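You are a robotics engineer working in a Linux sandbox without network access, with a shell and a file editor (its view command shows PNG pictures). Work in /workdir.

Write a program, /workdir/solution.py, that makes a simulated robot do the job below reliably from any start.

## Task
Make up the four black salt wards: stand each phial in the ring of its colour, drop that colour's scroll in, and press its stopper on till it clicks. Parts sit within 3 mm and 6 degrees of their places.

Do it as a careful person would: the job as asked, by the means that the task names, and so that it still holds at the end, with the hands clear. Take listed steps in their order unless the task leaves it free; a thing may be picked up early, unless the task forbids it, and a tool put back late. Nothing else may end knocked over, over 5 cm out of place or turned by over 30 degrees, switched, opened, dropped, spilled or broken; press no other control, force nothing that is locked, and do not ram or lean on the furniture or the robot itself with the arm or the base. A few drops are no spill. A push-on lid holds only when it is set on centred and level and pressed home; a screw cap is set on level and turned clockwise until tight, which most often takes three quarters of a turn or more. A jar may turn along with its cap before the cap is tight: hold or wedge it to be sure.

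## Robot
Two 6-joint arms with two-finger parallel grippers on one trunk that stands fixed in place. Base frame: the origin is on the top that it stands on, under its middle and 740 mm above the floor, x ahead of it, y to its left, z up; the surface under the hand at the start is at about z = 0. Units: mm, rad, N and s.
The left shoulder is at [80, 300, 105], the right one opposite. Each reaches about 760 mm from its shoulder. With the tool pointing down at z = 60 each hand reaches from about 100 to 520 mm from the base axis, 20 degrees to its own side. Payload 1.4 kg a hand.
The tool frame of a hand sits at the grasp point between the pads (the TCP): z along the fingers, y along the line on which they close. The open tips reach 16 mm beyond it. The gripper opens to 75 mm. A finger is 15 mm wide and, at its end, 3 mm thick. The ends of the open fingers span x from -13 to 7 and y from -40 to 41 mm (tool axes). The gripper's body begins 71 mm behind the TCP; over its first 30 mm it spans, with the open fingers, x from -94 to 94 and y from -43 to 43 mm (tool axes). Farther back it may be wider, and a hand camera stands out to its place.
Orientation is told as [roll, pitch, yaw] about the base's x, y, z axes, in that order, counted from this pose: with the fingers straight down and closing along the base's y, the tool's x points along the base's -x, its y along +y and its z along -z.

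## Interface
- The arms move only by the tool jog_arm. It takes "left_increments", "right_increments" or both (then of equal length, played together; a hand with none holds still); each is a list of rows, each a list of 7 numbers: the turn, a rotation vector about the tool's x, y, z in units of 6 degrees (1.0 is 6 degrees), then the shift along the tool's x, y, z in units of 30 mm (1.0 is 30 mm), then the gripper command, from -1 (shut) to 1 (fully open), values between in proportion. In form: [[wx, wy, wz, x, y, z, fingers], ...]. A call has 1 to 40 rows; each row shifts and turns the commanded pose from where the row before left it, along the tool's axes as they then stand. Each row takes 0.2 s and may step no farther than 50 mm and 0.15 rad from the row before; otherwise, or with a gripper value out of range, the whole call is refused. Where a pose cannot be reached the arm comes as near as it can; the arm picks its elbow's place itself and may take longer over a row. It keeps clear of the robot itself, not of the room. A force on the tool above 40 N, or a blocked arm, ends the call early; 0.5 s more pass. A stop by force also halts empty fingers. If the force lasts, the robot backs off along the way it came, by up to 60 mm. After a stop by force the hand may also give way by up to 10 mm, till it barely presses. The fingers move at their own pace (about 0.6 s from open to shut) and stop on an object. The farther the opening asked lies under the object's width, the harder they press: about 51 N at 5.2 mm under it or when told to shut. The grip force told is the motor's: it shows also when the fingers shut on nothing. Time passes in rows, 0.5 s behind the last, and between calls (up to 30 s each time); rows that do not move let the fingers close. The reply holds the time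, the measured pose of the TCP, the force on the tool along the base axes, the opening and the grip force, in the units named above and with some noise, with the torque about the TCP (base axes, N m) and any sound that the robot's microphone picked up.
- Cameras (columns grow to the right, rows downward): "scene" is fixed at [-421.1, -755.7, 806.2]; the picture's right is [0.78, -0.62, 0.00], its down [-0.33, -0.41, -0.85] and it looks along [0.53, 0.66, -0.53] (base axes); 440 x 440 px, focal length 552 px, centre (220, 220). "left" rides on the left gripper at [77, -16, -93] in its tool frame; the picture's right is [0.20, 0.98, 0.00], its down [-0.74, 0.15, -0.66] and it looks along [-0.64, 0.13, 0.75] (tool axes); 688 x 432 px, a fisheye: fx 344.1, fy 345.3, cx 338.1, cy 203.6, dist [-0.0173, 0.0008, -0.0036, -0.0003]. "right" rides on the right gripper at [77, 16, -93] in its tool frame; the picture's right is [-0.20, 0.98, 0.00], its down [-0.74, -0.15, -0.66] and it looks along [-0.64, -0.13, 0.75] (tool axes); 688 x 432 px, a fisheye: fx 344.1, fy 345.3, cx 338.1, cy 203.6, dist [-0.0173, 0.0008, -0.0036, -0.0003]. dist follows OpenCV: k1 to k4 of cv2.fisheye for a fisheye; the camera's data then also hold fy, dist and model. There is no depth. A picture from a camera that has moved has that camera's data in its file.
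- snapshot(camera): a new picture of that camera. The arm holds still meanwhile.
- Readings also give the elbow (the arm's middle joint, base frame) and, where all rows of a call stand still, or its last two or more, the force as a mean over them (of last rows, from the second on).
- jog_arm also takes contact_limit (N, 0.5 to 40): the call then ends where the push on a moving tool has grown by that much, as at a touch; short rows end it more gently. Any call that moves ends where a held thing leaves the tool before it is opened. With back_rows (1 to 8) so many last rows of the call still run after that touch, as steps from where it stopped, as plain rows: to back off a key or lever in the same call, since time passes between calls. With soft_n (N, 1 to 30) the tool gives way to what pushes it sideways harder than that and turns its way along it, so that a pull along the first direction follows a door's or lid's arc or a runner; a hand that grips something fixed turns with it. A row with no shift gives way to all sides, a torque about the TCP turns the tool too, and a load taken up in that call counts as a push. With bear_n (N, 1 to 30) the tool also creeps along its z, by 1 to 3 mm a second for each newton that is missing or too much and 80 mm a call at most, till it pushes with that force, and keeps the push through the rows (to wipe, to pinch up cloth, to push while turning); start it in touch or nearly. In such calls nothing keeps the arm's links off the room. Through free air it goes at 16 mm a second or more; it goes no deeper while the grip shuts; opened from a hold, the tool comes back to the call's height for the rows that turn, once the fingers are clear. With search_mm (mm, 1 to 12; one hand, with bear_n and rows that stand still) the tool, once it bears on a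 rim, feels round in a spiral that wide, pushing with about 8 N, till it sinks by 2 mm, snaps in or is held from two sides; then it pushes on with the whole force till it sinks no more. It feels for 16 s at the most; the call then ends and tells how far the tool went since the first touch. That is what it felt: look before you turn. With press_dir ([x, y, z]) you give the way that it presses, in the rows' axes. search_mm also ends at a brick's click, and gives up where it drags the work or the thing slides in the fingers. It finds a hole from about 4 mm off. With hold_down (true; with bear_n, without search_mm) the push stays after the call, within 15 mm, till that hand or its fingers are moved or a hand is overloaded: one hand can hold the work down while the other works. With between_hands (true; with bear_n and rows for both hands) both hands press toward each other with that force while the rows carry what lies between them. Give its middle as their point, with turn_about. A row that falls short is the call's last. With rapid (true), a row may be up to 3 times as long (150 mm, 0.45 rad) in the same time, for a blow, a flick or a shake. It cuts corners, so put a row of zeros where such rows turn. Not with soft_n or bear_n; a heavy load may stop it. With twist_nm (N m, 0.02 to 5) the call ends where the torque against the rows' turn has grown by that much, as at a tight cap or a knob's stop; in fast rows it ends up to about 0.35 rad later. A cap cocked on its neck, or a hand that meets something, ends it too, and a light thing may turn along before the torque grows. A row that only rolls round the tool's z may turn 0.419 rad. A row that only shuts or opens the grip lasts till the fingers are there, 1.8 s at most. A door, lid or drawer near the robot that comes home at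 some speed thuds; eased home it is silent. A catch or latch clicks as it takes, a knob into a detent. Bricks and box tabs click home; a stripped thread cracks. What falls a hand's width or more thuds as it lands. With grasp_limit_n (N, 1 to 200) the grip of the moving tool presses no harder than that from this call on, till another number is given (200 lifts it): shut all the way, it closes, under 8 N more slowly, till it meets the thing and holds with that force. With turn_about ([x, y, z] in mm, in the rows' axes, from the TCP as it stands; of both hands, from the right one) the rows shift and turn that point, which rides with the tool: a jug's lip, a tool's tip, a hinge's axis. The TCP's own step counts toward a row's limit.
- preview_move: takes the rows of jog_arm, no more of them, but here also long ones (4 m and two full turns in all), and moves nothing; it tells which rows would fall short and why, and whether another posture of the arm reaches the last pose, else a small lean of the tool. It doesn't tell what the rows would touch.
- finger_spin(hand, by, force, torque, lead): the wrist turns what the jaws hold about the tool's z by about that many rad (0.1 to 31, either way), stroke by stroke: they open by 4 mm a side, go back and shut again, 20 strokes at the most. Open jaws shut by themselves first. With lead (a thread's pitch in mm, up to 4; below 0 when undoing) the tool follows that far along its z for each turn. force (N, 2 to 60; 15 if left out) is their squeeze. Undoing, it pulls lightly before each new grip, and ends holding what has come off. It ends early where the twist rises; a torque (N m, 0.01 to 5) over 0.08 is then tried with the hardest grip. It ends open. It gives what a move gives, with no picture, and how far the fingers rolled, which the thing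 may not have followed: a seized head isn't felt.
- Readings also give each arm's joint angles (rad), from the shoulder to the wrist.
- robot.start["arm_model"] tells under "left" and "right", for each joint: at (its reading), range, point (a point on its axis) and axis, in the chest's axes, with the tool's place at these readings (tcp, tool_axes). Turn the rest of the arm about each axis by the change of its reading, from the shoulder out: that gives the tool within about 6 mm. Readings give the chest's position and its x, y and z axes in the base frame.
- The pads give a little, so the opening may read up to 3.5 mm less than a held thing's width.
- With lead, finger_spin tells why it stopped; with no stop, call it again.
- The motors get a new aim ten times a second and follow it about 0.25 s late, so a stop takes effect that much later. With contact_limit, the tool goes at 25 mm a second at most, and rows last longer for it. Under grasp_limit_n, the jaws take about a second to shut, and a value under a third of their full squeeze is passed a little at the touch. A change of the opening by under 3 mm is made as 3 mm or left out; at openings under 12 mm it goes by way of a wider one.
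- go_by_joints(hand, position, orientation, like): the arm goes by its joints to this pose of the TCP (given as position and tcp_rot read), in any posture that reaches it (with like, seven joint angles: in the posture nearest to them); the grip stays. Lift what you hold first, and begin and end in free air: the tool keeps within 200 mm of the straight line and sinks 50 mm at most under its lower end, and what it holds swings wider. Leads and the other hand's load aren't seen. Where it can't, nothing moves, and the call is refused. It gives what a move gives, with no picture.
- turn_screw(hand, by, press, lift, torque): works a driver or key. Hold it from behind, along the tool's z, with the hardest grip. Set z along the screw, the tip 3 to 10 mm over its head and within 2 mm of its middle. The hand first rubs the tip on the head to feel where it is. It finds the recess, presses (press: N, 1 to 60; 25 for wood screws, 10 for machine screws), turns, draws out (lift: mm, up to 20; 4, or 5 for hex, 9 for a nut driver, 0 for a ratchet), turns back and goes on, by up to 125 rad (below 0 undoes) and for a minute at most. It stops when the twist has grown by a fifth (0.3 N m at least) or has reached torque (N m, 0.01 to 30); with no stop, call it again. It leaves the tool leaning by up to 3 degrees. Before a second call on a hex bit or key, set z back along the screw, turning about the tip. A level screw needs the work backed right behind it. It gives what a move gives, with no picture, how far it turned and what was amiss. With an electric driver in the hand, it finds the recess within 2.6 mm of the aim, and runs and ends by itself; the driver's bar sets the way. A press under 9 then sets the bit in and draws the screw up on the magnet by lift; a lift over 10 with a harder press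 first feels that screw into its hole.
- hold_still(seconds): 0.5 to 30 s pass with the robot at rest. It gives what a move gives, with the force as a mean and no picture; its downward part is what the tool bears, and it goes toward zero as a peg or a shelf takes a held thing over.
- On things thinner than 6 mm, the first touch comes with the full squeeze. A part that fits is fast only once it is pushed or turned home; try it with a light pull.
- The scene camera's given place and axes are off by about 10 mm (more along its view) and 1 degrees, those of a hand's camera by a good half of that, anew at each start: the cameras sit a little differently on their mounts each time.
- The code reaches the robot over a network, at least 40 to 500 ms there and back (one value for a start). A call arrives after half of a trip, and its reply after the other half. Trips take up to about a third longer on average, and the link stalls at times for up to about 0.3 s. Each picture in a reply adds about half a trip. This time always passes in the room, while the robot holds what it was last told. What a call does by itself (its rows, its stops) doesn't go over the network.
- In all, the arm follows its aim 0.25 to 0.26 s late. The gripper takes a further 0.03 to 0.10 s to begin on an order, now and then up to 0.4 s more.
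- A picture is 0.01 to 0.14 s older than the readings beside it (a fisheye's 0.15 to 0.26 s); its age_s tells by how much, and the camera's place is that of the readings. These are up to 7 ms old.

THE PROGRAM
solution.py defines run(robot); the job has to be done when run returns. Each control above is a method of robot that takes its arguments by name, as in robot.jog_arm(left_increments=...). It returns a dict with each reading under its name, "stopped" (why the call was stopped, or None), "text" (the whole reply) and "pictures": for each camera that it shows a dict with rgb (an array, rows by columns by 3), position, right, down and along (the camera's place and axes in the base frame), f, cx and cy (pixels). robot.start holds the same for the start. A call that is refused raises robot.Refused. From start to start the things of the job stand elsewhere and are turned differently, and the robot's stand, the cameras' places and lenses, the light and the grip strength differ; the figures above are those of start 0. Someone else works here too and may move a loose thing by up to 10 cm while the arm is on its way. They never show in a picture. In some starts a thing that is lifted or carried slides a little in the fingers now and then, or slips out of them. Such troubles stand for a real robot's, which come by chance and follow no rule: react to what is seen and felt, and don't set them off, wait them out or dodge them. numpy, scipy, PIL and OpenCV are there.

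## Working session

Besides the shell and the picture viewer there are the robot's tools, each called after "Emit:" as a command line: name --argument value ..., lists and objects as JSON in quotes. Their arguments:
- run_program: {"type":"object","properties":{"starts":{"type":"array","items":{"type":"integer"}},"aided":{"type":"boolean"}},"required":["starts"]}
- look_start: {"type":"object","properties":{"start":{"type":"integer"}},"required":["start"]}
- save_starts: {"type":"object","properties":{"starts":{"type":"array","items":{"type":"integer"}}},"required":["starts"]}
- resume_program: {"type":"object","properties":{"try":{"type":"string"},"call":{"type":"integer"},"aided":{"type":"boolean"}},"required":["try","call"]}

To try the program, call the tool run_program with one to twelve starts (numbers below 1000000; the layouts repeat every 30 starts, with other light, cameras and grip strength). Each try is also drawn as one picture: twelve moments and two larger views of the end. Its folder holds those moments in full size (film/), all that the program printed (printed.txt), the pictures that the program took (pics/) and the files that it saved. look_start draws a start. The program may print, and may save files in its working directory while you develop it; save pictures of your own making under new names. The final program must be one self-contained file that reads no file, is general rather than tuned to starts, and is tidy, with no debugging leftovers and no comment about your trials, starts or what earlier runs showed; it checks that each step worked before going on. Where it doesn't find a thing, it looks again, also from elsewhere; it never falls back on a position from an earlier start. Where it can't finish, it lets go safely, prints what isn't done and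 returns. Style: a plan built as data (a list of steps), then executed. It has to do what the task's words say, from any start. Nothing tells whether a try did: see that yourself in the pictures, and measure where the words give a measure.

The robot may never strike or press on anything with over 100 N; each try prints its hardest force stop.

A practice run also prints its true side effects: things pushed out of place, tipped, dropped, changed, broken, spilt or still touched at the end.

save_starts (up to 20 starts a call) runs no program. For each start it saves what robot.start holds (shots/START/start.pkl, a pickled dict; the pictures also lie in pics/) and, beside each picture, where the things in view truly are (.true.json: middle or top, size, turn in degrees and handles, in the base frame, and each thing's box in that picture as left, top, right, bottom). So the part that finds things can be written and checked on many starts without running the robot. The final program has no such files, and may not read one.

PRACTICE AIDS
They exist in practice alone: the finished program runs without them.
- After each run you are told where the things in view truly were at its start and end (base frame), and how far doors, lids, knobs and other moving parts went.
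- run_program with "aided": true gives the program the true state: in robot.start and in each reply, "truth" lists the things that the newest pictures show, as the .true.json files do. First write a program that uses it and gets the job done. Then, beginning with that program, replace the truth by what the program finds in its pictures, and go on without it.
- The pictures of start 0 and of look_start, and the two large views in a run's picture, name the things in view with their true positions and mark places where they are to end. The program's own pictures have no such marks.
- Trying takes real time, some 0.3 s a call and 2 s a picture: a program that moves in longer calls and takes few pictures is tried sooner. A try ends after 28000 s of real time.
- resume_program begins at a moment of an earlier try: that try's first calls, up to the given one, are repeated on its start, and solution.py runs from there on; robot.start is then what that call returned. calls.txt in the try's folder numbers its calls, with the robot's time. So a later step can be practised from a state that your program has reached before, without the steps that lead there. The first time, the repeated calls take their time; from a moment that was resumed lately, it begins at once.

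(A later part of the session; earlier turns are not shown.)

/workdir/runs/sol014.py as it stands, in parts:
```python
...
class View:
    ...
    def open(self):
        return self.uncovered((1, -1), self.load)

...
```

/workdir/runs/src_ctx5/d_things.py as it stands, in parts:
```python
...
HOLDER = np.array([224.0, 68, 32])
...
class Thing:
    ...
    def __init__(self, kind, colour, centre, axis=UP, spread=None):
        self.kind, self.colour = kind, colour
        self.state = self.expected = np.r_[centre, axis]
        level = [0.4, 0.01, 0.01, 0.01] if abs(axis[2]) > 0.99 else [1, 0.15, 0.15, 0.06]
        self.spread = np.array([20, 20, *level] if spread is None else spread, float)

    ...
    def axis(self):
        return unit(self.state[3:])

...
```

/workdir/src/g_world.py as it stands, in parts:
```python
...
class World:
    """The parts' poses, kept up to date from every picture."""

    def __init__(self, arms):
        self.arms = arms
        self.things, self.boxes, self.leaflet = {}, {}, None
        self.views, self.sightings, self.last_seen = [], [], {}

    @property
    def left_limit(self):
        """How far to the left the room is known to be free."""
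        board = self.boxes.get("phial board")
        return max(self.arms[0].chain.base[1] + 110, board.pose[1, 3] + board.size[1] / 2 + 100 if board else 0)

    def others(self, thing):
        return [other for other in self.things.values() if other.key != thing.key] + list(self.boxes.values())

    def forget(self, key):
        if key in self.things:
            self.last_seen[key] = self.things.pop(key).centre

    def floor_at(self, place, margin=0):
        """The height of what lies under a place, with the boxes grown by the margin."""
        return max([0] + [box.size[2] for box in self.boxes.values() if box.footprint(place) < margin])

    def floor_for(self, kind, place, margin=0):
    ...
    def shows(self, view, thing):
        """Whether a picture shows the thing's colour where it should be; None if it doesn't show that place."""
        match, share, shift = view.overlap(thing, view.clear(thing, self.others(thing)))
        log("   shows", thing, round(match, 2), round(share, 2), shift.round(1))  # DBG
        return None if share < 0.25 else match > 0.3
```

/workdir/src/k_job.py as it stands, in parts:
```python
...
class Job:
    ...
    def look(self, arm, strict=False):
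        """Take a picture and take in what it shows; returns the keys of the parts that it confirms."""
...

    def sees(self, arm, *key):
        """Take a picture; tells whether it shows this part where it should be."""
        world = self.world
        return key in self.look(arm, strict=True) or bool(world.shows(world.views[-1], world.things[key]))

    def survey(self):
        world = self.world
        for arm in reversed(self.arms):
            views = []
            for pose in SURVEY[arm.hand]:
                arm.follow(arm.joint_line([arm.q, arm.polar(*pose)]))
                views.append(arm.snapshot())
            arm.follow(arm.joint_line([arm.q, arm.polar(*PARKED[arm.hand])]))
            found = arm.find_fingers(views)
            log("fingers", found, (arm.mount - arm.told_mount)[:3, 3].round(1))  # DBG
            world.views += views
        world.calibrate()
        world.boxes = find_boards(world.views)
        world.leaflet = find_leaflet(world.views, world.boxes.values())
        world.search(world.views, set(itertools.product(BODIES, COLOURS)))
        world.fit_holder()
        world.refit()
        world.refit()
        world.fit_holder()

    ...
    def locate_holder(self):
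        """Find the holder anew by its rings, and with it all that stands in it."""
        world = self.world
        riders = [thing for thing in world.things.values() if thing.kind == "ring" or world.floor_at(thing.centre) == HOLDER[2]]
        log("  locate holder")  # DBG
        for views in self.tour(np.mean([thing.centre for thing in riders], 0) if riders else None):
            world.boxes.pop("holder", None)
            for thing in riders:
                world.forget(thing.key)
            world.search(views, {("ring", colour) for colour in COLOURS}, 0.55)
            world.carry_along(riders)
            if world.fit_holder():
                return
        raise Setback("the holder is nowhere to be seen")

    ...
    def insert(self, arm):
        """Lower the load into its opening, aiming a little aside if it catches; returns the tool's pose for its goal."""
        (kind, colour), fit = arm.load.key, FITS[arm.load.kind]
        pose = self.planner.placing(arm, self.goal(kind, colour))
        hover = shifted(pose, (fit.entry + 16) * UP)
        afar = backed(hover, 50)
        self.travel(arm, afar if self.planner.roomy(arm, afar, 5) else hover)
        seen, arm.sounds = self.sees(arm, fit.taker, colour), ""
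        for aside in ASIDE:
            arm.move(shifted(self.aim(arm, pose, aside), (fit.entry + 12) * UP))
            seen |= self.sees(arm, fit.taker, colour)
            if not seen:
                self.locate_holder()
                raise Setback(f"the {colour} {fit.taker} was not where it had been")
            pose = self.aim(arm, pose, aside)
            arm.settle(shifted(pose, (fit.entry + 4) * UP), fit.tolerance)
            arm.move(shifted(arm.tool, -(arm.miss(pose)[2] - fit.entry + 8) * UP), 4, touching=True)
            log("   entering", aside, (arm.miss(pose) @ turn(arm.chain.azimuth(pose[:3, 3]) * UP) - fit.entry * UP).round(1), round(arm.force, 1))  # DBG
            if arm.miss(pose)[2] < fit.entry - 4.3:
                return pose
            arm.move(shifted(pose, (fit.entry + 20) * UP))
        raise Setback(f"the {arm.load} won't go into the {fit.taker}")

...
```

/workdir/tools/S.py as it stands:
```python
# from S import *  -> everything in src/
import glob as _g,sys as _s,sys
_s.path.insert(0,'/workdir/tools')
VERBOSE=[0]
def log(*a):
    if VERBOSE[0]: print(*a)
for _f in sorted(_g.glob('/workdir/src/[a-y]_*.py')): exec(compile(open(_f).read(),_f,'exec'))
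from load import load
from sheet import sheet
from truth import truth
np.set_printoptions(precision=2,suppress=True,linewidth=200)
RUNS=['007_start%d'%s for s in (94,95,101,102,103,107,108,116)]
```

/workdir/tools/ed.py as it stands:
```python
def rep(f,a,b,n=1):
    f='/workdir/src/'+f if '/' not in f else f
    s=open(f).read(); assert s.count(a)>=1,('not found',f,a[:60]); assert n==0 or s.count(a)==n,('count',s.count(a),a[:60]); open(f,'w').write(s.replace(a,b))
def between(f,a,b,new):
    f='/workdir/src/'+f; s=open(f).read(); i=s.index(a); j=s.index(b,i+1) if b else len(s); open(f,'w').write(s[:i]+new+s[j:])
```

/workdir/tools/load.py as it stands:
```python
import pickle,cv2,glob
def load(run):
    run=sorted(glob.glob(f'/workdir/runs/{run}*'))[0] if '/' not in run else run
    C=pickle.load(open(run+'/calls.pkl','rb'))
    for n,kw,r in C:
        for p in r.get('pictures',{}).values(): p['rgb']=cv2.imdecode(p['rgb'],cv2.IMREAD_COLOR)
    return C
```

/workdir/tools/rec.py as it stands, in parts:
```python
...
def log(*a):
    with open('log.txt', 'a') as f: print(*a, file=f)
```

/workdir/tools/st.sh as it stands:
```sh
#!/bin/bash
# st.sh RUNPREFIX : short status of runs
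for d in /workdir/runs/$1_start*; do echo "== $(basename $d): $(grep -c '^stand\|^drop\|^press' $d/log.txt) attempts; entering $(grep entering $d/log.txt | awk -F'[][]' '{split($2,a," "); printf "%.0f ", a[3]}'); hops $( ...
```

```bash
cd /workdir; tools/st.sh 014; grep -n -B4 -A22 "held thing left" runs/014_start20/log.txt | grep -v "miss\|route" | cut -c1-190 | head -70; cat > tools/fin.py <<'E'
# fin.py RUNPREFIX : last known truth of each part in aided runs
import sys,glob,pickle,numpy as np
for d in sorted(glob.glob(f'/workdir/runs/{sys.argv[1]}_start*')):
    C=pickle.load(open(d+'/calls.pkl','rb')); T={}
    for n,kw,r in C:
        for t in r.get('truth',[]): T[t['name']]=t
    out=[]
    for c in ('red','green','blue','yellow'):
        p=T.get(c+' phial')
        if not p: continue
        for k,z in (('phial',60),('scroll',80),('stopper',113)):
            t=T[f'{c} {k}']; e=np.array(t['centre'])-[*p['centre'][:2],z]
            if abs(e).max()>3 or t['tilt']>6 and k!='scroll': out.append((t['name'],t['centre'],t['tilt']))
    print(d[-12:],'OK' if not out else out)
E
python3 tools/fin.py 014
```

```text
== 014_start13: 13 attempts; entering -8 -8 -8 -8 -8 -8 -8 -8 -7 -7 -7 -6 ; hops 14; slid 0
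260:  SETBACK the green stopper has shifted
LEFT []
== 014_start20: 14 attempts; entering -8 -8 -8 -8 -9 -8 -8 -7 -6 -7 -7 -7 ; hops 14; slid 2
122:  SETBACK the left arm stopped short: stopped in row 4 (left hand): the held thing left the tool; the commanded pose is now the measured one
194:  SETBACK the right arm stopped short: stopped in row 8 (right hand): the held thing left the tool; the commanded pose is now the measured one
LEFT []
== 014_start3: 12 attempts; entering -6 0 -7 -10 -6 -9 -10 -12 -10 -7 -6 -7 -6 ; hops 12; slid 3
204:   in place False [ 0.    0.    0.    0.05  0.01 -0.  ]
LEFT []
== 014_start4: 13 attempts; entering -8 -9 -7 -7 -8 -8 0 -0 0 -8 -9 -7 -6 -7 -5 ; hops 14; slid 3
377:  SETBACK the yellow phial was not where it had been
LEFT []
117-   view 43 rst:3 rsc:1 gst:1 bst:1 ysc:4 gsc:4 bsc:2 [ 0.05  0.04  0.03  0.    0.06 -0.02]
118-   grasp shift [0.1 0.1 0. ] at [162.5 -71.3  37.8] [163.23 -73.59  17.26   0.     0.     1.  ]
119-   at grasp [0.5 0.3 0.2]
120-   gripped 14.6 11.0 [0.8 1.1 1.1]
121:   TEXT ['stopped in row 4 (left hand): the held thing left the tool; the commanded pose is now the measured one']
122:  SETBACK the left arm stopped short: stopped in row 4 (left hand): the held thing left the tool; the commanded pose is now the measured one
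123-drop red 142
124-  locate ('scroll', 'red') [164.9  -70.93  63.5 ]
126-   view 44 rst:1 bst:1 ysc:2 gsc:1 bsc:3 [ 0.01  0.02 -0.01 -0.08  0.   -0.04]
127-   found red scroll 0.82 [165.42 -74.81  17.2    0.     0.     1.  ]
128-   hop red scroll right lean 20 cost 0.1 direct 0.1 to [277.3 117.9 113.2   0.    0.    1. ]
131-   view 45 rst:9 gst:9 yri:3 ysc:5 gsc:4 bsc:5 rph:2 yph:2 rsc:1 [ 0.11 -0.    0.01 -0.01 -0.04 -0.05]
132-   grasp shift [0.2 0.  0.2] at [164.4 -76.2  38. ] [165.59 -74.23  17.39   0.     0.     1.  ]
133-   at grasp [ 0.5 -0.4  1.6]
134-   gripped 14.6 15.4 [ 0.6 -0.9  1.9]
135-   load (0, 0, 0) 0.87 0.95 [-0.6 -0.3  0.7] 2.4
136-   view 46 rst:8 gst:8 ysc:5 gsc:4 bsc:4 yph:1 [ 0.08  0.02  0.02  0.   -0.03 -0.03]
138-   load (0, 0, 0) 0.81 0.95 [-0.2 -0.2  0.4] 1.5
139-   view 47 rri:0 yri:3 rph:2 gph:1 bph:1 yph:1 [ 0.01  0.02  0.01 -0.01 -0.    0.04]
140-   aim [-2.1  2.  32.9] lean 21 [277.3 117.9 113.1]
141-   load (0, 0, 0) 0.89 0.94 [-0.1 -0.1  0.3] 0.8
142-   view 48 rri:1 yri:2 rph:1 bph:1 yph:1 [ 0.03  0.05  0.02 -0.03 -0.02  0.01]
143-   aim [-0.6 -0.8 21.2] lean 21 [277.4 117.9 113.1]
--
189-   gripped 14.6 15.0 [ 0.7 -0.2  1.1]
190-   load (0, 0, 0) 0.95 0.9 [-0.8 -0.2  0.7] 2.3
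191-   view 56 gst:3 gri:2 yst:3 ysc:1 gph:2 yph:2 gsc:1 [-0.03  0.04 -0.01 -0.04  0.04 -0.03]
193:   TEXT ['stopped in row 8 (right hand): the held thing left the tool; the commanded pose is now the measured one']
194:  SETBACK the right arm stopped short: stopped in row 8 (right hand): the held thing left the tool; the commanded pose is now the measured one
195-drop blue 206
196-  locate ('scroll', 'blue') [326.05  11.75 155.7 ]
198-   view 57 rst:2 rri:1 gst:2 bri:1 ysc:2 rph:2 gph:4 bph:1 rsc:21 gsc:2 [ 0.03 -0.04 -0.02  0.08 -0.03  0.02]
199-   found blue scroll 0.73 [356.76 -40.23  17.2    0.     0.     1.  ]
200-   hop blue scroll left lean 20 cost 0.0 direct 0.0 to [223.9 123.4 112.9   0.    0.    1. ]
203-   view 58 rst:1 gst:2 bst:1 yst:2 ysc:2 bsc:2 [ 0.   -0.04 -0.01  0.02 -0.07 -0.07]
204-   grasp shift [-0.1  0.   0.1] at [354.1 -38.4  37.8] [355.94 -40.24  17.25  -0.01   0.     1.  ]
205-   at grasp [-1.5  0.  -0.2]
206-   gripped 14.6 11.8 [-1.3 -0.1 -0. ]
207-   load (0, 0, 0) 0.94 0.93 [-0.9 -0.   0.2] 1.3
208-   view 59 rst:1 gst:2 bst:1 yst:2 ysc:1 [ 0.06  0.02 -0.01 -0.04 -0.02 -0.03]
210-   load (0, 0, 0) 0.9 0.94 [-0. -0.  0.] 0.4
211-   view 60 gst:1 rph:0 bph:1 yph:1 gsc:4 [ 0.11 -0.01 -0.02 -0.04 -0.06 -0.09]
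212-   aim [-14.   10.9  77.1] lean 20 [223.9 123.5 113. ]
213-   load (0, 0, 0) 0.88 0.95 [-0.1 -0.   0.1] 0.4
214-   view 61 gst:1 bri:1 ysc:14 rph:1 gph:1 bph:2 yph:1 rsc:2 [0.01 0.01 0.02 0.03 0.02 0.04]
215-   aim [ 0.1  1.3 26.9] lean 20 [224.  123.6 112.9]
/014_start13 OK
/014_start20 OK
s/014_start3 OK
s/014_start4 OK
```

```bash
cd /workdir && awk '/^drop blue/{c++} /^drop yellow/{c=0} c>=1' runs/014_start4/log.txt | cut -c1-170 | head -70; sed -n 362,378p runs/014_start4/log.txt | cut -c1-170; echo; awk '/^stand green/{c++} /^stand blue/{c=0} c>=1' runs/014_start3/log.txt | cut -c1-170; sed -n 254,268p runs/014_start13/log.txt | cut -c1-170
```

```text
drop blue 178
   hop blue scroll right lean -80 cost 20.9 direct 30.8 to [200.  111.    7.8  -0.5  -0.9  -0. ]
   hop blue scroll right lean 65 cost 13.9 direct 13.9 to [387.6  51.5 113.2   0.    0.    1. ]
   route room 18.6 rows 37
   view 53 rst:1 gst:3 bsc:8 [-0.01  0.02  0.03  0.03  0.01  0.06]
   found blue scroll 0.76 [ 393.85 -263.12    7.8     0.17    0.98    0.  ]
   grasp shift [0.5 0.2 1.9] at [ 392.3 -279.6   20.6] [ 393.86 -262.9     9.54   -0.09   -1.      0.03]
   at grasp [ 0.2 -0.1 -0.1]
   gripped 14.8 11.6 [-0.2 -0.5  1.2]
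   load (0, 0, 0) 0.9 0.96 [ 0.4 -0.9  2.1] 7.5
   view 54 rst:2 gst:1 [-0.03  0.02  0.03  0.02  0.01  0.07]
   route room 28.9 rows 32
   load (0, 0, 0) 0.79 0.92 [ 0.2 -0.   0.7] 3.0
   view 55 rph:1 bph:2 yph:1 [-0.04 -0.01  0.   -0.    0.02  0.01]
   aim [-28.7 -38.1  48.7] lean 68 [387.6  51.6 113.2]
   load (0, 0, 0) 0.81 0.9 [-0.   0.   0.4] 2.3
   view 56 gph:1 yph:2 rsc:3 gsc:1 [-0.01 -0.01 -0.01 -0.03  0.01  0.07]
   shows blue phial 0.0 0.0 [0. 0. 0.]
   aim [-1.5 -1.  24.3] lean 68 [387.5  51.6 113.1]
      miss [1.2 2.2 2.4]
      miss [0.5 0.1 0.4]
   entering (0, 0) [4.4 0.5 0. ] 1.0
   aim [ 0.1 -0.3 31.7] lean 68 [387.5  51.6 113.1]
   load (0, 0, 0) 0.8 0.93 [-0.   0.1  0.4] 2.2
   view 57 rph:2 gph:2 gsc:2 [-0.07 -0.   -0.   -0.02 -0.01  0.1 ]
   shows blue phial 0.0 0.0 [0. 0. 0.]
   aim [ 0.6 -0.3 30.5] lean 69 [387.4  51.6 113.2]
      miss [-0.1 -0.3 -1.3]
   entering (0, 0) [ 3.7  0.3 -0.2] 0.9
   aim [ 0.1  1.8 31.9] lean 69 [387.4  51.6 113.2]
   load (0, 0, 0) 0.78 0.93 [-0.1  0.1  0.3] 2.4
   view 58 rph:4 bph:2 yph:1 gsc:2 [-0.08 -0.02 -0.   -0.02 -0.01  0.1 ]
   aim [ 1.8  0.1 29.6] lean 69 [387.3  51.7 113.3]
      miss [-1.2  0.2 -1.8]
      miss [-1.2  0.2 -2.5]
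      miss [-0.3 -0.2 -0.7]
   entering (1.2, 0) [3.3 0.  0.2] 1.1
   aim [ 0.5  1.8 32.1] lean 69 [387.3  51.7 113.3]
   load (0, 0, 0) 0.8 0.93 [-0.   0.1  0.2] 1.9
   view 59 rph:2 bph:3 yph:1 rsc:3 gsc:1 [-0.05 -0.02 -0.02 -0.02  0.04 -0.06]
   aim [ 1.4 -1.6 28.4] lean 69 [387.2  51.7 113.3]
      miss [-0.4  0.6  0.1]
   entering (-1.2, 0) [-1.1  1.4 -7.6] 1.0
   down [-2.4 -0.3 -0.1] 2.0
   view 60 rph:1 bph:4 yph:1 rsc:7 gsc:2 bsc:2 [ 0.02  0.02 -0.01 -0.    0.09 -0.08]
   in place True [ 1.02 -1.08  0.88  0.   -0.01 -0.  ]
   load (0, 0, 0) 0.92 0.91 [ 0.  -0.   0.1] 0.4
   view 93  [0. 0. 0. 0. 0. 0.]
   found green ring 0.61 [305.85 193.18  32.     0.     0.     1.  ]
   route room 106.2 rows 10
   load (0, 0, 0) 0.92 0.91 [0.1 0.  0.1] 0.6
   view 94  [0. 0. 0. 0. 0. 0.]
   found green ring 0.61 [305.82 193.16  32.     0.     0.     1.  ]
   route room 101.8 rows 20
   load (0, 0, 0) 0.77 0.91 [-0.   0.  -0.1] 0.5
   view 95 gri:2 [ 0.01  0.03  0.04  0.07  0.02 -0.02]
   route room 103.4 rows 15
   load (0, 0, 0) 0.92 0.9 [-0.1 -0.1  0.3] 1.2
   view 96  [0. 0. 0. 0. 0. 0.]
   found red ring 0.58 [360.75 101.8   32.     0.     0.     1.  ]
   found blue ring 0.63 [388.37  53.26  32.     0.     0.     1.  ]
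  SETBACK the yellow phial was not where it had been
press yellow 354

stand green 69
   hop green phial left lean 20 cost 0.0 direct 0.0 to [288.7  34.2  59.8   0.    0.    1. ]
   route room 31.2 rows 19
   view 28 gph:1 [-0.03 -0.01 -0.01 -0.01  0.03 -0.01]
   grasp shift [-0. -0. -0.] at [391.8 432.3  85.6] [393.95 433.14  53.99   0.     0.01   1.  ]
   at grasp [-0.3  0.2 -0.1]
   gripped 24.2 26.7 [-0.3  0.6  2.3]
   load (0, 0, 0) 0.95 0.88 [-0.1 -0.5 -0.1] 2.7
   view 29  [0. 0. 0. 0. 0. 0.]
   route room 23.9 rows 19
   load (0, 0, 0) 0.85 0.86 [-0.1 -0.2 -0. ] 1.0
   view 30 rri:1 gri:4 bri:2 bst:2 rsc:3 gsc:17 ysc:2 [ 0.02  0.02  0.01  0.01 -0.01  0.03]
   aim [-12.   14.3  81. ] lean 20 [288.7  34.2  59.8]
   load (0, 0, 0) 0.78 0.85 [-0.  -0.1 -0.2] 0.8
   view 31 rri:1 gri:6 bri:2 bst:3 rsc:2 gsc:16 yri:2 ysc:2 rph:13 [ 0.02  0.03 -0.   -0.03 -0.01  0.08]
   aim [-1.1 -0.7 36.5] lean 20 [288.9  34.1  59.9]
      miss [-0.2  0.4  0.2]
   entering (0, 0) [-0.3  0.7  0.3] 5.3
   aim [ 0.8  0.4 40.7] lean 20 [288.9  34.1  59.9]
   load (0, 0, 0) 0.8 0.85 [-0.1 -0.1 -0. ] 0.6
   view 32 rri:1 gri:5 bri:1 bst:2 rsc:2 yri:1 ysc:1 rph:12 [-0.01  0.03  0.02 -0.05 -0.01  0.04]
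   aim [ 0.8  0.7 33.8] lean 20 [288.9  34.2  59.9]
      miss [-0.3  0.2  0.5]
   entering (0, 0) [-0.1  0.3 -6.8] 1.2
   down [0.2 0.4 1.1] 0.8
   view 33 rri:1 gri:1 bri:2 bst:2 yst:3 rsc:3 yri:1 ysc:3 rph:2 gph:0 [ 0.04  0.02  0.01 -0.01 -0.    0.01]
   in place True [-0.08  0.03  0.18  0.   -0.   -0.  ]
   found green stopper 0.76 [ 218.94 -387.98   32.49    0.45    0.77    0.45]
   hop green stopper right lean 55 cost 7.6 direct 7.6 to [342.4 -87.8 116.    0.    0.    1. ]
   route room 27.2 rows 7
   view 72 yst:2 [ 0.07  0.01  0.01  0.02 -0.11 -0.02]
   found green stopper 0.85 [ 218.23 -388.69   32.49   -0.45   -0.77    0.45]
   grasp shift [ -4.5 -11.2 -14.9] at [ 214.7 -397.1   27.2] [ 218.87 -388.74   31.44   -0.47   -0.73    0.46]
  SETBACK the green stopper has shifted
press green 268
   hop green stopper right lean 50 cost 6.4 direct 6.4 to [342.4 -87.8 116.    0.    0.    1. ]
   route room 24.7 rows 38
   view 73 yst:3 gst:4 [-0.02 -0.   -0.02 -0.06  0.02  0.01]
   grasp shift [-0.5 -0.3  0.2] at [ 216.9 -391.2   41.6] [ 218.69 -388.73   31.74   -0.52   -0.78    0.44]
   at grasp [-0.1 -0.3 -0. ]
   gripped 25.8 58.1 [ 0.6 -0.4  0.5]
   load (0, 0, 0) 0.79 0.92 [ 0.7 -0.1  0.8] 3.7
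```

```bash
cd /workdir && (OMP_NUM_THREADS=1 python3 tools/post.py 014_start4 runs/sol014.py & OMP_NUM_THREADS=1 python3 tools/post.py 014_start3 runs/sol014.py; wait)
```

```text
(no output)
```

```bash
cd /workdir && awk '/^press yellow/{c++} c==1' runs/014_start4/log.txt | cut -c1-170 | head -32; cd tools; rm -f ../v/a.png; python3 ov.py 014_start4 80,81,82,83 2 1.0
```

```text
press yellow 305
   hop yellow stopper right lean 120 cost 19.6 direct inf to [ 335.  -159.    31.7    1.     0.    -0.1]
   route room 31.9 rows 16
   route room 24.8 rows 25
   view 81 yst:0 [-0.02  0.02  0.02  0.02  0.01 -0.01]
   grasp shift [0. 0. 0.] at [ 504.7 -141.6   21.2] [ 509.16 -142.09   12.48    0.99   -0.11   -0.  ]
   at grasp [-0.1  0.1 -0.1]
   gripped 25.5 54.9 [-0.3 -0.   0.1]
   load (0, 0, 0) 0.64 0.57 [-0.4  0.3 -1.2] 3.5
   load (0, 0, 0) 0.64 0.58 [-0.4  0.1 -2.3] 2.3
   slid? (0, 0, 0) 0.61 0.86 [-0.23  0.06 -0.51 -0.02  0.   -0.05]
   load (0, 0, 0) 0.64 0.59 [-0.4  0.  -2.6] 1.8
   slid? (0, 0, 0) 0.61 0.87 [-0.38  0.08 -0.33 -0.02  0.01 -0.04]
   view 82  [0. 0. 0. 0. 0. 0.]
   route room 23.9 rows 8
   load (0, 0, 0) 0.89 0.63 [ 0.3  0.2 -0.1] 1.5
   view 83  [0. 0. 0. 0. 0. 0.]
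   set down [ 0.4 -0.3 -0.1] 1.6673332000533065
   view 84 bph:1 [ 0.05  0.    0.01  0.02 -0.03 -0.03]
   found yellow stopper 0.78 [ 333.25 -158.96   31.2     1.      0.      0.  ]
   hop yellow stopper right lean 75 cost 14.2 direct 14.2 to [332.5 146.9 115.9   0.    0.    1. ]
   route room 28.9 rows 10
   view 85 yst:2 [-0.    0.01 -0.   -0.04  0.02 -0.01]
   grasp shift [-0.2 -0.   0.1] at [ 336.9 -159.1   40.4] [ 333.6  -159.12   30.83    1.     -0.01   -0.02]
   at grasp [ 0.1 -0.2  0.6]
   gripped 25.5 55.0 [ 0.1 -0.2  0.6]
   load (0, 0, 0) 0.76 0.93 [ 0.3 -0.1 -0.5] 1.2
   view 86  [0. 0. 0. 0. 0. 0.]
   route room 24.5 rows 24
   load (0, 0, 0) 0.9 0.81 [ 0.   0.1 -0.7] 1.6
   view 87 bph:2 rsc:2 rst:4 gst:6 bst:2 [ 0.18  0.08 -0.01 -0.03 -0.26  0.05]
   shows yellow phial 0.0 0.0 [0. 0. 0.]
```

View /workdir/v/a.png

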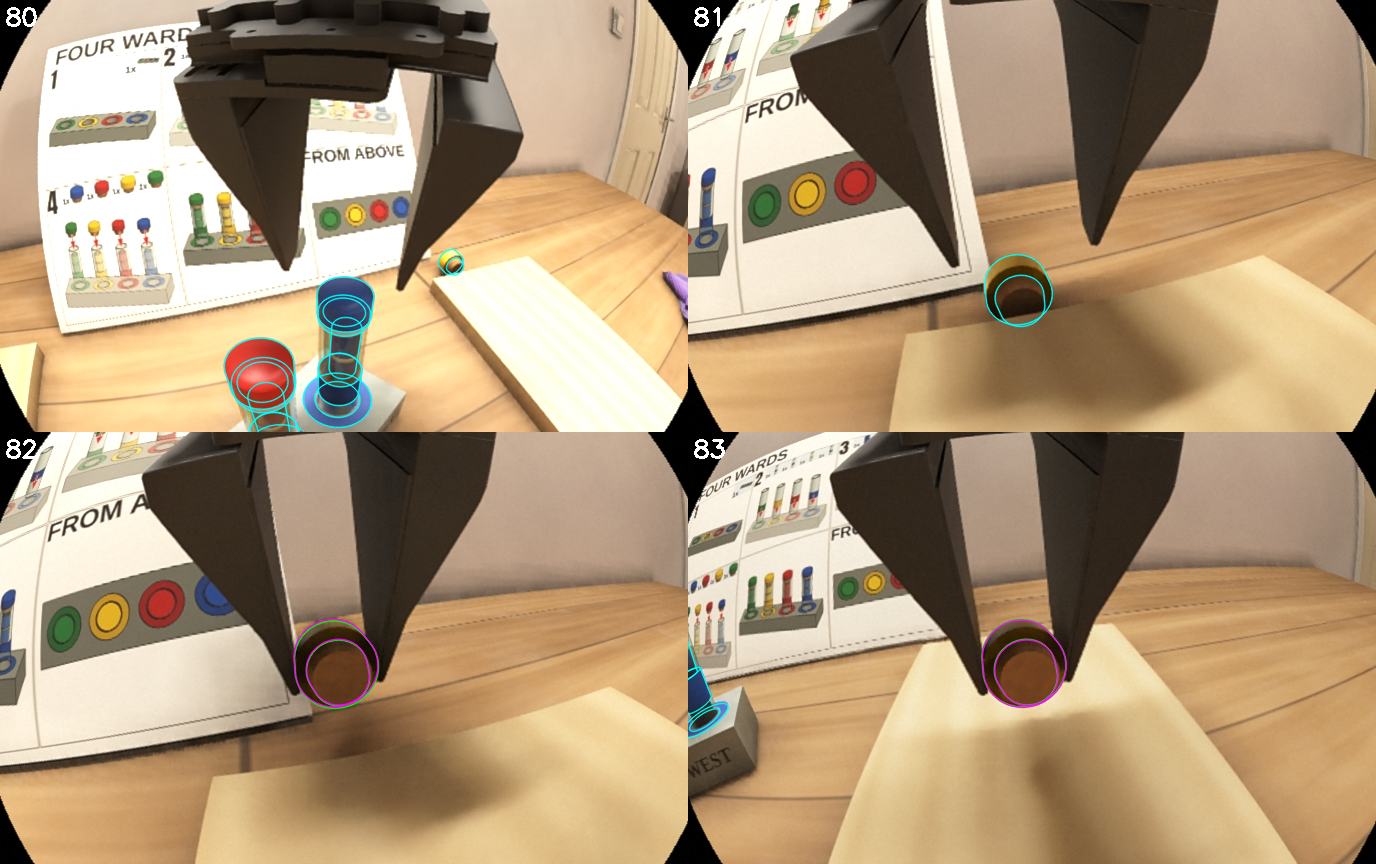

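```bash
cd /workdir && awk '/^press yellow/{c++} c==2' runs/014_start4/log.txt | grep -v "view\|load" | cut -c1-170 | head -16; python3 - <<'E'
import sys; sys.path.insert(0,'tools')
from ed import *
between('k_job.py','    def sees(','    def survey','''    def sees(self, arm, *key):
        """Take a picture; tells whether this part is where it should be, or None if the picture can't tell."""
        world, confirmed = self.world, self.look(arm, strict=True)
        verdict = key in confirmed or world.shows(world.views[-1], world.things[key])
        log("   sees", key, verdict)  # DBG
        return verdict

''')
rep('k_job.py','''        seen, arm.sounds = self.sees(arm, fit.taker, colour), ""
''','''        verdicts, arm.sounds = [self.sees(arm, fit.taker, colour)], ""
''')
rep('k_job.py','''            seen |= self.sees(arm, fit.taker, colour)
            if not seen:
''','''            verdicts.append(self.sees(arm, fit.taker, colour))
            if not any(verdicts) and (False in verdicts or not self.world.holder_stays()):
''')
rep('k_job.py','''        riders = [thing for thing in world.things.values() if thing.kind == "ring" or world.floor_at(thing.centre) == HOLDER[2]]
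''','''        riders = world.riders
''')
rep('g_world.py','''    def others(self, thing):''','''    @property
    def riders(self):
        """The rings, and the parts that stand in the holder."""
        return [thing for thing in self.things.values() if thing.kind == "ring" or self.floor_at(thing.centre) == HOLDER[2]]

    def holder_stays(self):
        """Whether the last two pictures confirm any part of the holder."""
        return any(sighting.view in self.views[-2:] and sighting.thing in self.riders for sighting in self.sightings)

    def others(self, thing):''')
rep('d_things.py','''        level = [0.4, 0.01, 0.01, 0.01] if abs(axis[2]) > 0.99 else [1, 0.15, 0.15, 0.06]
''','''        level = [0.4, 0.01, 0.01, 0.01] if abs(axis[2]) > 0.99 else [0.5, 0.15, 0.15, 0.04 if kind == "stopper" else 0.01]
''')
E
python3 tools/build.py tools/rec.py; cp solution.py runs/sol015.py
```

```text
press yellow 354
   route room 11.3 rows 25
   aim [-44.2 -14.6  37.3] lean 73 [335.  146.5 115.9]
   aim [ 2.4 -0.6 18.4] lean 73 [334.5 146.2 116. ]
      miss [ 0.2 -0.8 -1.6]
      miss [ 0.7  0.6 -0.4]
      miss [ 0.7  0.5 -0.6]
      miss [0.2 0.1 0. ]
   entering (0, 0) [-0.1  0.6 -5.3] 1.1
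   bear 10 [-3.1  1.6 -3.5] [-0.4, -0.8, 10.6] 25.5 
   TEXT ['heard: snap']
   bear 18 [-5.1  1.7 -8.6] [-0.4, -0.3, 18.2] 25.5 snap
   eased [-2.1  0.8 -0.6] 1.0
   shows yellow stopper 0.83 0.87 [ 1.4 -3.7 -1.7]
   in place True [ 0.  0.  0. -0. -0. -0.]
   route room 17.3 rows 38
1844 lines
```

Emit:
run_program --starts '[5,12,17,18,8,1]' --aided true

```text
start 5: the program ran to its end; ended at 998 s after 454 calls; force stops 0; side effects: none; picture: runs/015_start5/film.png
truly, at the start (base frame, mm): soapstone holder middle [360.0, 72.0, 16.0], turned 50.0 degrees; green phial middle [373.0, 473.0, 54.0], turned -84.0 degrees; green scroll middle [418.0, -275.0, 18.0], turned -179.0 degrees; yellow phial middle [242.0, 459.0, 54.0], turned -84.0 degrees; yellow scroll middle [341.0, -141.0, 36.0], turned 77.0 degrees; red phial middle [448.0, 391.0, 54.0], turned -84.0 degrees; blue phial middle [317.0, 377.0, 54.0], turned -84.0 degrees; blue scroll middle [399.0, -192.0, 36.0], turned -84.0 degrees; green stopper middle [509.0, -124.0, 16.0], turned -101.0 degrees; yellow stopper middle [345.0, -268.0, 12.0], turned -112.0 degrees; red stopper middle [477.0, -271.0, 12.0], turned -54.0 degrees; blue stopper middle [270.0, -201.0, 30.0], turned -99.0 degrees; phial board middle [345.0, 430.0, 9.0], turned -84.0 degrees; stopper board middle [334.0, -146.0, 9.0], turned -94.0 degrees; purple t-shirt middle [190.0, -490.0, 26.0], its own corners (two of the hem, then the upper outer ends) [[102.0, -443.0, 2.0], [218.0, -561.0, 2.0], [237.0, -539.0, 16.0], [168.0, -416.0, 1.0]], the middle of its top edge [297.0, -554.0, 8.0], 20% lying open; ward set leaflet middle [616.0, 40.0, 133.0], turned -91.0 degrees
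truly, at the end (base frame, mm): soapstone holder middle [360.0, 72.0, 16.0], turned 50.0 degrees; green phial middle [308.0, 9.0, 60.0], turned -168.0 degrees; green scroll middle [307.0, 10.0, 80.0], turned -131.0 degrees; yellow phial middle [343.0, 51.0, 60.0], turned -108.0 degrees; yellow scroll middle [343.0, 52.0, 80.0], turned 104.0 degrees; red phial middle [378.0, 92.0, 60.0], turned -126.0 degrees; red scroll middle [376.0, 93.0, 80.0], turned -175.0 degrees; blue phial middle [413.0, 133.0, 60.0], turned -96.0 degrees; blue scroll middle [414.0, 132.0, 80.0], turned -48.0 degrees; green stopper middle [509.0, -124.0, 16.0], turned -101.0 degrees; yellow stopper middle [343.0, 51.0, 113.0], turned -75.0 degrees; red stopper middle [378.0, 92.0, 113.0], turned -6.0 degrees; blue stopper middle [413.0, 133.0, 113.0], turned -51.0 degrees; purple t-shirt middle [190.0, -490.0, 26.0], its own corners (two of the hem, then the upper outer ends) [[102.0, -443.0, 2.0], [218.0, -561.0, 2.0], [237.0, -539.0, 16.0], [168.0, -416.0, 1.0]], the middle of its top edge [297.0, -554.0, 8.0], 20% lying open; phial board middle [345.0, 430.0, 9.0], turned -84.0 degrees; stopper board middle [334.0, -146.0, 9.0], turned -94.0 degrees
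setback: no grasp brings the green stopper to its place
setback: no grasp brings the green stopper to its place
setback: no grasp brings the green stopper to its place
setback: no grasp brings the green stopper to its place
setback: a move is beyond the right arm's reach
setback: no grasp brings the green stopper to its place
setback: no grasp brings the green stopper to its place
setback: no grasp brings the green stopper to its place
setback: a move is beyond the right arm's reach
setback: no grasp brings the green stopper to its place
setback: a move is beyond the right arm's reach
not done: press the green stopper

start 12: the program ran to its end; ended at 992 s after 566 calls; force stops 0; side effects: none; picture: runs/015_start12/film.png
truly, at the start (base frame, mm): soapstone holder middle [388.0, -162.0, 16.0], turned 83.0 degrees; green phial middle [374.0, 170.0, 54.0], turned -86.0 degrees; green scroll middle [421.0, -506.0, 36.0], turned -34.0 degrees; yellow phial middle [243.0, 162.0, 54.0], turned -86.0 degrees; yellow scroll middle [439.0, -466.0, 36.0], turned -80.0 degrees; red phial middle [446.0, 84.0, 54.0], turned -86.0 degrees; red scroll middle [206.0, -361.0, 18.0], turned -144.0 degrees; blue phial middle [314.0, 76.0, 54.0], turned -86.0 degrees; blue scroll middle [420.0, -349.0, 18.0], turned 135.0 degrees; green stopper middle [395.0, -570.0, 12.0], turned 78.0 degrees; yellow stopper middle [308.0, -364.0, 12.0], turned -56.0 degrees; red stopper middle [460.0, -556.0, 13.0], turned -3.0 degrees; blue stopper middle [196.0, -558.0, 12.0], turned -84.0 degrees; phial board middle [345.0, 128.0, 9.0], turned -86.0 degrees; stopper board middle [360.0, -459.0, 9.0], turned -90.0 degrees; purple t-shirt middle [190.0, -790.0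, 26.0], its own corners (two of the hem, then the upper outer ends) [[102.0, -743.0, 2.0], [218.0, -861.0, 2.0], [237.0, -839.0, 16.0], [168.0, -716.0, 1.0]], the middle of its top edge [297.0, -854.0, 8.0], 20% lying open
truly, at the end (base frame, mm): soapstone holder middle [388.0, -162.0, 16.0], turned 83.0 degrees; green phial middle [379.0, -242.0, 60.0], turned -165.0 degrees; green scroll middle [380.0, -240.0, 80.0], turned 0.0 degrees; yellow phial middle [385.0, -188.0, 60.0], turned -93.0 degrees; yellow scroll middle [439.0, -466.0, 36.0], turned -80.0 degrees; red phial middle [392.0, -134.0, 60.0], turned -117.0 degrees; red scroll middle [393.0, -135.0, 80.0], turned -144.0 degrees; blue phial middle [398.0, -81.0, 60.0], turned -87.0 degrees; blue scroll middle [397.0, -80.0, 80.0], turned 176.0 degrees; green stopper middle [379.0, -242.0, 113.0], turned 120.0 degrees; yellow stopper middle [308.0, -364.0, 12.0], turned -56.0 degrees; red stopper middle [392.0, -134.0, 113.0], turned 78.0 degrees; blue stopper middle [398.0, -81.0, 113.0], turned 24.0 degrees; stopper board middle [360.0, -459.0, 9.0], turned -90.0 degrees; phial board middle [345.0, 128.0, 9.0], turned -86.0 degrees; purple t-shirt middle [190.0, -790.0, 26.0], its own corners (two of the hem, then the upper outer ends) [[102.0, -743.0, 2.0], [218.0, -861.0, 2.0], [237.0, -839.0, 16.0], [168.0, -716.0, 1.0]], the middle of its top edge [297.0, -854.0, 8.0], 20% lying open
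setback: the yellow scroll is not where it was
setback: the yellow scroll is nowhere to be seen
setback: the yellow scroll is nowhere to be seen
setback: the yellow scroll is not where it was
setback: the yellow scroll is not where it was
setback: the yellow scroll is nowhere to be seen
setback: the yellow scroll is not where it was
setback: the yellow scroll is not where it was
not done: drop the yellow scroll
not done: press the yellow stopper

start 17: the program ran to its end; ended at 925 s after 456 calls; force stops 0; side effects: none; picture: runs/015_start17/film.png
truly, at the start (base frame, mm): soapstone holder middle [328.0, -29.0, 16.0], turned -164.0 degrees; green phial middle [342.0, 231.0, 54.0], turned -90.0 degrees; green scroll middle [272.0, -475.0, 8.0], turned -7.0 degrees; yellow phial middle [210.0, 231.0, 54.0], turned -90.0 degrees; yellow scroll middle [306.0, -389.0, 36.0], turned 108.0 degrees; red phial middle [408.0, 141.0, 54.0], turned -90.0 degrees; red scroll middle [228.0, -244.0, 18.0], turned -41.0 degrees; blue phial middle [276.0, 141.0, 54.0], turned -90.0 degrees; blue scroll middle [265.0, -375.0, 36.0], turned -103.0 degrees; green stopper middle [333.0, -287.0, 13.0], turned 28.0 degrees; yellow stopper middle [405.0, -290.0, 13.0], turned 175.0 degrees; red stopper middle [232.0, -466.0, 12.0], turned 7.0 degrees; blue stopper middle [121.0, -450.0, 12.0], turned 116.0 degrees; phial board middle [310.0, 191.0, 9.0], turned -90.0 degrees; stopper board middle [296.0, -380.0, 9.0], turned -97.0 degrees; ward set leaflet middle [577.0, -86.0, 133.0], turned -89.0 degrees
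truly, at the end (base frame, mm): soapstone holder middle [328.0, -29.0, 16.0], turned -164.0 degrees; green phial middle [406.0, -7.0, 60.0], turned -123.0 degrees; green scroll middle [406.0, -7.0, 80.0], turned 92.0 degrees; yellow phial middle [354.0, -22.0, 60.0], turned -41.0 degrees; yellow scroll middle [354.0, -22.0, 80.0], turned 179.0 degrees; red phial middle [302.0, -37.0, 60.0], turned -121.0 degrees; red scroll middle [303.0, -36.0, 80.0], turned -54.0 degrees; blue phial middle [250.0, -51.0, 60.0], turned -127.0 degrees; blue scroll middle [251.0, -53.0, 80.0], turned -29.0 degrees; green stopper middle [406.0, -7.0, 113.0], turned 13.0 degrees; yellow stopper middle [354.0, -22.0, 113.0], turned 175.0 degrees; red stopper middle [302.0, -37.0, 113.0], turned 140.0 degrees; blue stopper middle [250.0, -51.0, 113.0], turned -70.0 degrees; stopper board middle [296.0, -380.0, 9.0], turned -97.0 degrees; phial board middle [310.0, 191.0, 9.0], turned -90.0 degrees; purple t-shirt middle [140.0, -690.0, 26.0], its own corners (two of the hem, then the upper outer ends) [[52.0, -643.0, 2.0], [168.0, -761.0, 2.0], [187.0, -739.0, 16.0], [118.0, -616.0, 1.0]], the middle of its top edge [247.0, -754.0, 8.0], 20% lying open
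setback: the green scroll won't go into the phial
setback: the green scroll won't go into the phial

start 18: the program ran to its end; ended at 2225 s after 1133 calls; force stops 0; side effects: wd stopper green is still touched; picture: runs/015_start18/film.png
truly, at the start (base frame, mm): soapstone holder middle [329.0, 61.0, 16.0], turned -26.0 degrees; green phial middle [392.0, 431.0, 54.0], turned -90.0 degrees; green scroll middle [482.0, -265.0, 36.0], turned -116.0 degrees; yellow phial middle [260.0, 431.0, 54.0], turned -90.0 degrees; yellow scroll middle [396.0, -316.0, 8.0], turned -6.0 degrees; red phial middle [458.0, 341.0, 54.0], turned -90.0 degrees; red scroll middle [302.0, -133.0, 36.0], turned -23.0 degrees; blue phial middle [326.0, 341.0, 54.0], turned -90.0 degrees; blue scroll middle [494.0, -200.0, 36.0], turned 135.0 degrees; green stopper middle [557.0, -350.0, 12.0], turned -107.0 degrees; yellow stopper middle [399.0, -113.0, 13.0], turned -12.0 degrees; red stopper middle [452.0, -153.0, 30.0], turned 171.0 degrees; blue stopper middle [195.0, -180.0, 12.0], turned 17.0 degrees; stopper board middle [427.0, -219.0, 9.0], turned -96.0 degrees; phial board middle [360.0, 391.0, 9.0], turned -90.0 degrees; ward set leaflet middle [617.0, 116.0, 133.0], turned -90.0 degrees
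truly, at the end (base frame, mm): soapstone holder middle [329.0, 62.0, 16.0], turned -26.0 degrees; green phial middle [257.0, 98.0, 60.0], turned -162.0 degrees; green scroll middle [257.0, 98.0, 80.0], turned -50.0 degrees; yellow phial middle [306.0, 74.0, 60.0], turned -175.0 degrees; yellow scroll middle [305.0, 73.0, 80.0], turned 92.0 degrees; red phial middle [354.0, 49.0, 60.0], turned -132.0 degrees; red scroll middle [353.0, 49.0, 80.0], turned -6.0 degrees; blue phial middle [402.0, 25.0, 60.0], turned -131.0 degrees; blue scroll middle [401.0, 26.0, 80.0], turned 176.0 degrees; green stopper middle [210.0, 299.0, 219.0], turned 1.0 degrees; red stopper middle [452.0, -153.0, 30.0], turned 171.0 degrees; blue stopper middle [195.0, -180.0, 12.0], turned 17.0 degrees; purple t-shirt middle [190.0, -490.0, 26.0], its own corners (two of the hem, then the upper outer ends) [[102.0, -443.0, 2.0], [218.0, -561.0, 2.0], [237.0, -539.0, 16.0], [168.0, -416.0, 1.0]], the middle of its top edge [297.0, -554.0, 8.0], 20% lying open; phial board middle [360.0, 391.0, 9.0], turned -90.0 degrees; stopper board middle [427.0, -219.0, 9.0], turned -96.0 degrees; folded purple t-shirt middle [160.0, -777.0, 31.0], turned -89.0 degrees
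setback: the red scroll is not in its place
setback: the red scroll is nowhere to be seen
setback: the red scroll is nowhere to be seen
setback: the red scroll is nowhere to be seen
setback: the blue scroll is not in its place
setback: the blue scroll is nowhere to be seen
setback: the blue scroll is nowhere to be seen
setback: the blue scroll is nowhere to be seen
setback: the yellow scroll is not where it was
setback: the green phial was not where it had been
setback: the green phial was not where it had been
setback: the right arm finds no free way
setback: the green stopper has shifted
setback: the red scroll is nowhere to be seen
setback: the red scroll is nowhere to be seen
setback: the red scroll is nowhere to be seen
setback: the red scroll is nowhere to be seen
setback: the blue scroll is nowhere to be seen
setback: the blue scroll is nowhere to be seen
setback: the blue scroll is nowhere to be seen
setback: the blue scroll is nowhere to be seen
setback: the left arm finds no free way
setback: there is no room to put the green stopper
setback: there is no room to put the green stopper
setback: there is no room to put the green stopper
setback: a move is beyond the left arm's reach
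setback: there is no room to put the green stopper
setback: a move is beyond the left arm's reach
setback: there is no room to put the green stopper
not done: drop the red scroll
not done: drop the blue scroll
not done: press the red stopper
not done: press the green stopper
not done: press the blue stopper

start 8: the program ran to its end; ended at 686 s after 424 calls; force stops 0; side effects: none; picture: runs/015_start8/film.png
truly, at the start (base frame, mm): soapstone holder middle [438.0, 117.0, 16.0], turned -77.0 degrees; green phial middle [378.0, 439.0, 54.0], turned -87.0 degrees; green scroll middle [439.0, -133.0, 36.0], turned 63.0 degrees; yellow phial middle [246.0, 432.0, 54.0], turned -87.0 degrees; yellow scroll middle [495.0, -245.0, 18.0], turned 159.0 degrees; red phial middle [449.0, 353.0, 54.0], turned -87.0 degrees; red scroll middle [291.0, -100.0, 36.0], turned -133.0 degrees; blue phial middle [317.0, 346.0, 54.0], turned -87.0 degrees; blue scroll middle [320.0, -43.0, 18.0], turned -95.0 degrees; green stopper middle [419.0, -264.0, 12.0], turned -173.0 degrees; yellow stopper middle [444.0, -38.0, 12.0], turned 124.0 degrees; red stopper middle [449.0, -218.0, 30.0], turned -111.0 degrees; blue stopper middle [177.0, -201.0, 12.0], turned -109.0 degrees; phial board middle [348.0, 398.0, 9.0], turned -87.0 degrees; stopper board middle [360.0, -159.0, 9.0], turned -90.0 degrees; purple t-shirt middle [190.0, -490.0, 26.0], its own corners (two of the hem, then the upper outer ends) [[102.0, -443.0, 2.0], [218.0, -561.0, 2.0], [237.0, -539.0, 16.0], [168.0, -416.0, 1.0]], the middle of its top edge [297.0, -554.0, 8.0], 20% lying open
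truly, at the end (base frame, mm): soapstone holder middle [438.0, 117.0, 16.0], turned -77.0 degrees; green phial middle [419.0, 196.0, 60.0], turned -122.0 degrees; green scroll middle [420.0, 197.0, 80.0], turned 91.0 degrees; yellow phial middle [432.0, 143.0, 60.0], turned -171.0 degrees; yellow scroll middle [431.0, 144.0, 80.0], turned -114.0 degrees; red phial middle [444.0, 91.0, 60.0], turned -119.0 degrees; red scroll middle [443.0, 89.0, 80.0], turned -92.0 degrees; blue phial middle [457.0, 38.0, 60.0], turned -149.0 degrees; blue scroll middle [457.0, 38.0, 80.0], turned -78.0 degrees; green stopper middle [419.0, 196.0, 113.0], turned -156.0 degrees; yellow stopper middle [432.0, 143.0, 113.0], turned 117.0 degrees; red stopper middle [444.0, 91.0, 113.0], turned -87.0 degrees; blue stopper middle [456.0, 38.0, 113.0], turned -66.0 degrees; purple t-shirt middle [190.0, -490.0, 26.0], its own corners (two of the hem, then the upper outer ends) [[102.0, -443.0, 2.0], [218.0, -561.0, 2.0], [237.0, -539.0, 16.0], [168.0, -416.0, 1.0]], the middle of its top edge [297.0, -554.0, 8.0], 20% lying open; phial board middle [348.0, 398.0, 9.0], turned -87.0 degrees; stopper board middle [360.0, -159.0, 9.0], turned -90.0 degrees

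start 1: the program ran to its end; ended at 682 s after 359 calls; force stops 0; side effects: none; picture: runs/015_start1/film.png
truly, at the start (base frame, mm): soapstone holder middle [251.0, 66.0, 16.0], turned 32.0 degrees; green phial middle [340.0, 388.0, 54.0], turned -92.0 degrees; green scroll middle [443.0, -305.0, 36.0], turned 2.0 degrees; yellow phial middle [208.0, 392.0, 54.0], turned -92.0 degrees; yellow scroll middle [413.0, -353.0, 8.0], turned 172.0 degrees; red phial middle [403.0, 296.0, 54.0], turned -92.0 degrees; red scroll middle [290.0, -149.0, 18.0], turned 136.0 degrees; blue phial middle [272.0, 300.0, 54.0], turned -92.0 degrees; blue scroll middle [443.0, -201.0, 36.0], turned 53.0 degrees; green stopper middle [510.0, -147.0, 12.0], turned -119.0 degrees; yellow stopper middle [486.0, -352.0, 12.0], turned -48.0 degrees; red stopper middle [534.0, -255.0, 30.0], turned 28.0 degrees; blue stopper middle [297.0, -235.0, 30.0], turned -43.0 degrees; stopper board middle [417.0, -253.0, 9.0], turned -98.0 degrees; phial board middle [307.0, 349.0, 9.0], turned -92.0 degrees; ward set leaflet middle [580.0, 86.0, 133.0], turned -90.0 degrees
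truly, at the end (base frame, mm): soapstone holder middle [251.0, 66.0, 16.0], turned 32.0 degrees; green phial middle [182.0, 23.0, 60.0], turned -170.0 degrees; green scroll middle [182.0, 24.0, 80.0], turned 69.0 degrees; yellow phial middle [228.0, 51.0, 60.0], turned -86.0 degrees; yellow scroll middle [228.0, 51.0, 80.0], turned -28.0 degrees; red phial middle [274.0, 80.0, 60.0], turned -140.0 degrees; red scroll middle [275.0, 78.0, 80.0], turned 148.0 degrees; blue phial middle [319.0, 108.0, 60.0], turned -96.0 degrees; blue scroll middle [318.0, 107.0, 80.0], turned 100.0 degrees; green stopper middle [182.0, 23.0, 113.0], turned -25.0 degrees; red stopper middle [274.0, 80.0, 113.0], turned 88.0 degrees; blue stopper middle [319.0, 108.0, 113.0], turned 3.0 degrees; phial board middle [307.0, 349.0, 9.0], turned -92.0 degrees; purple t-shirt middle [140.0, -540.0, 26.0], its own corners (two of the hem, then the upper outer ends) [[52.0, -493.0, 2.0], [168.0, -611.0, 2.0], [187.0, -589.0, 16.0], [118.0, -466.0, 1.0]], the middle of its top edge [247.0, -604.0, 8.0], 20% lying open; stopper board middle [417.0, -253.0, 9.0], turned -98.0 degrees; ward set leaflet middle [580.0, 86.0, 133.0], turned -90.0 degrees
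setback: the green stopper has shifted
setback: the blue stopper has shifted
```

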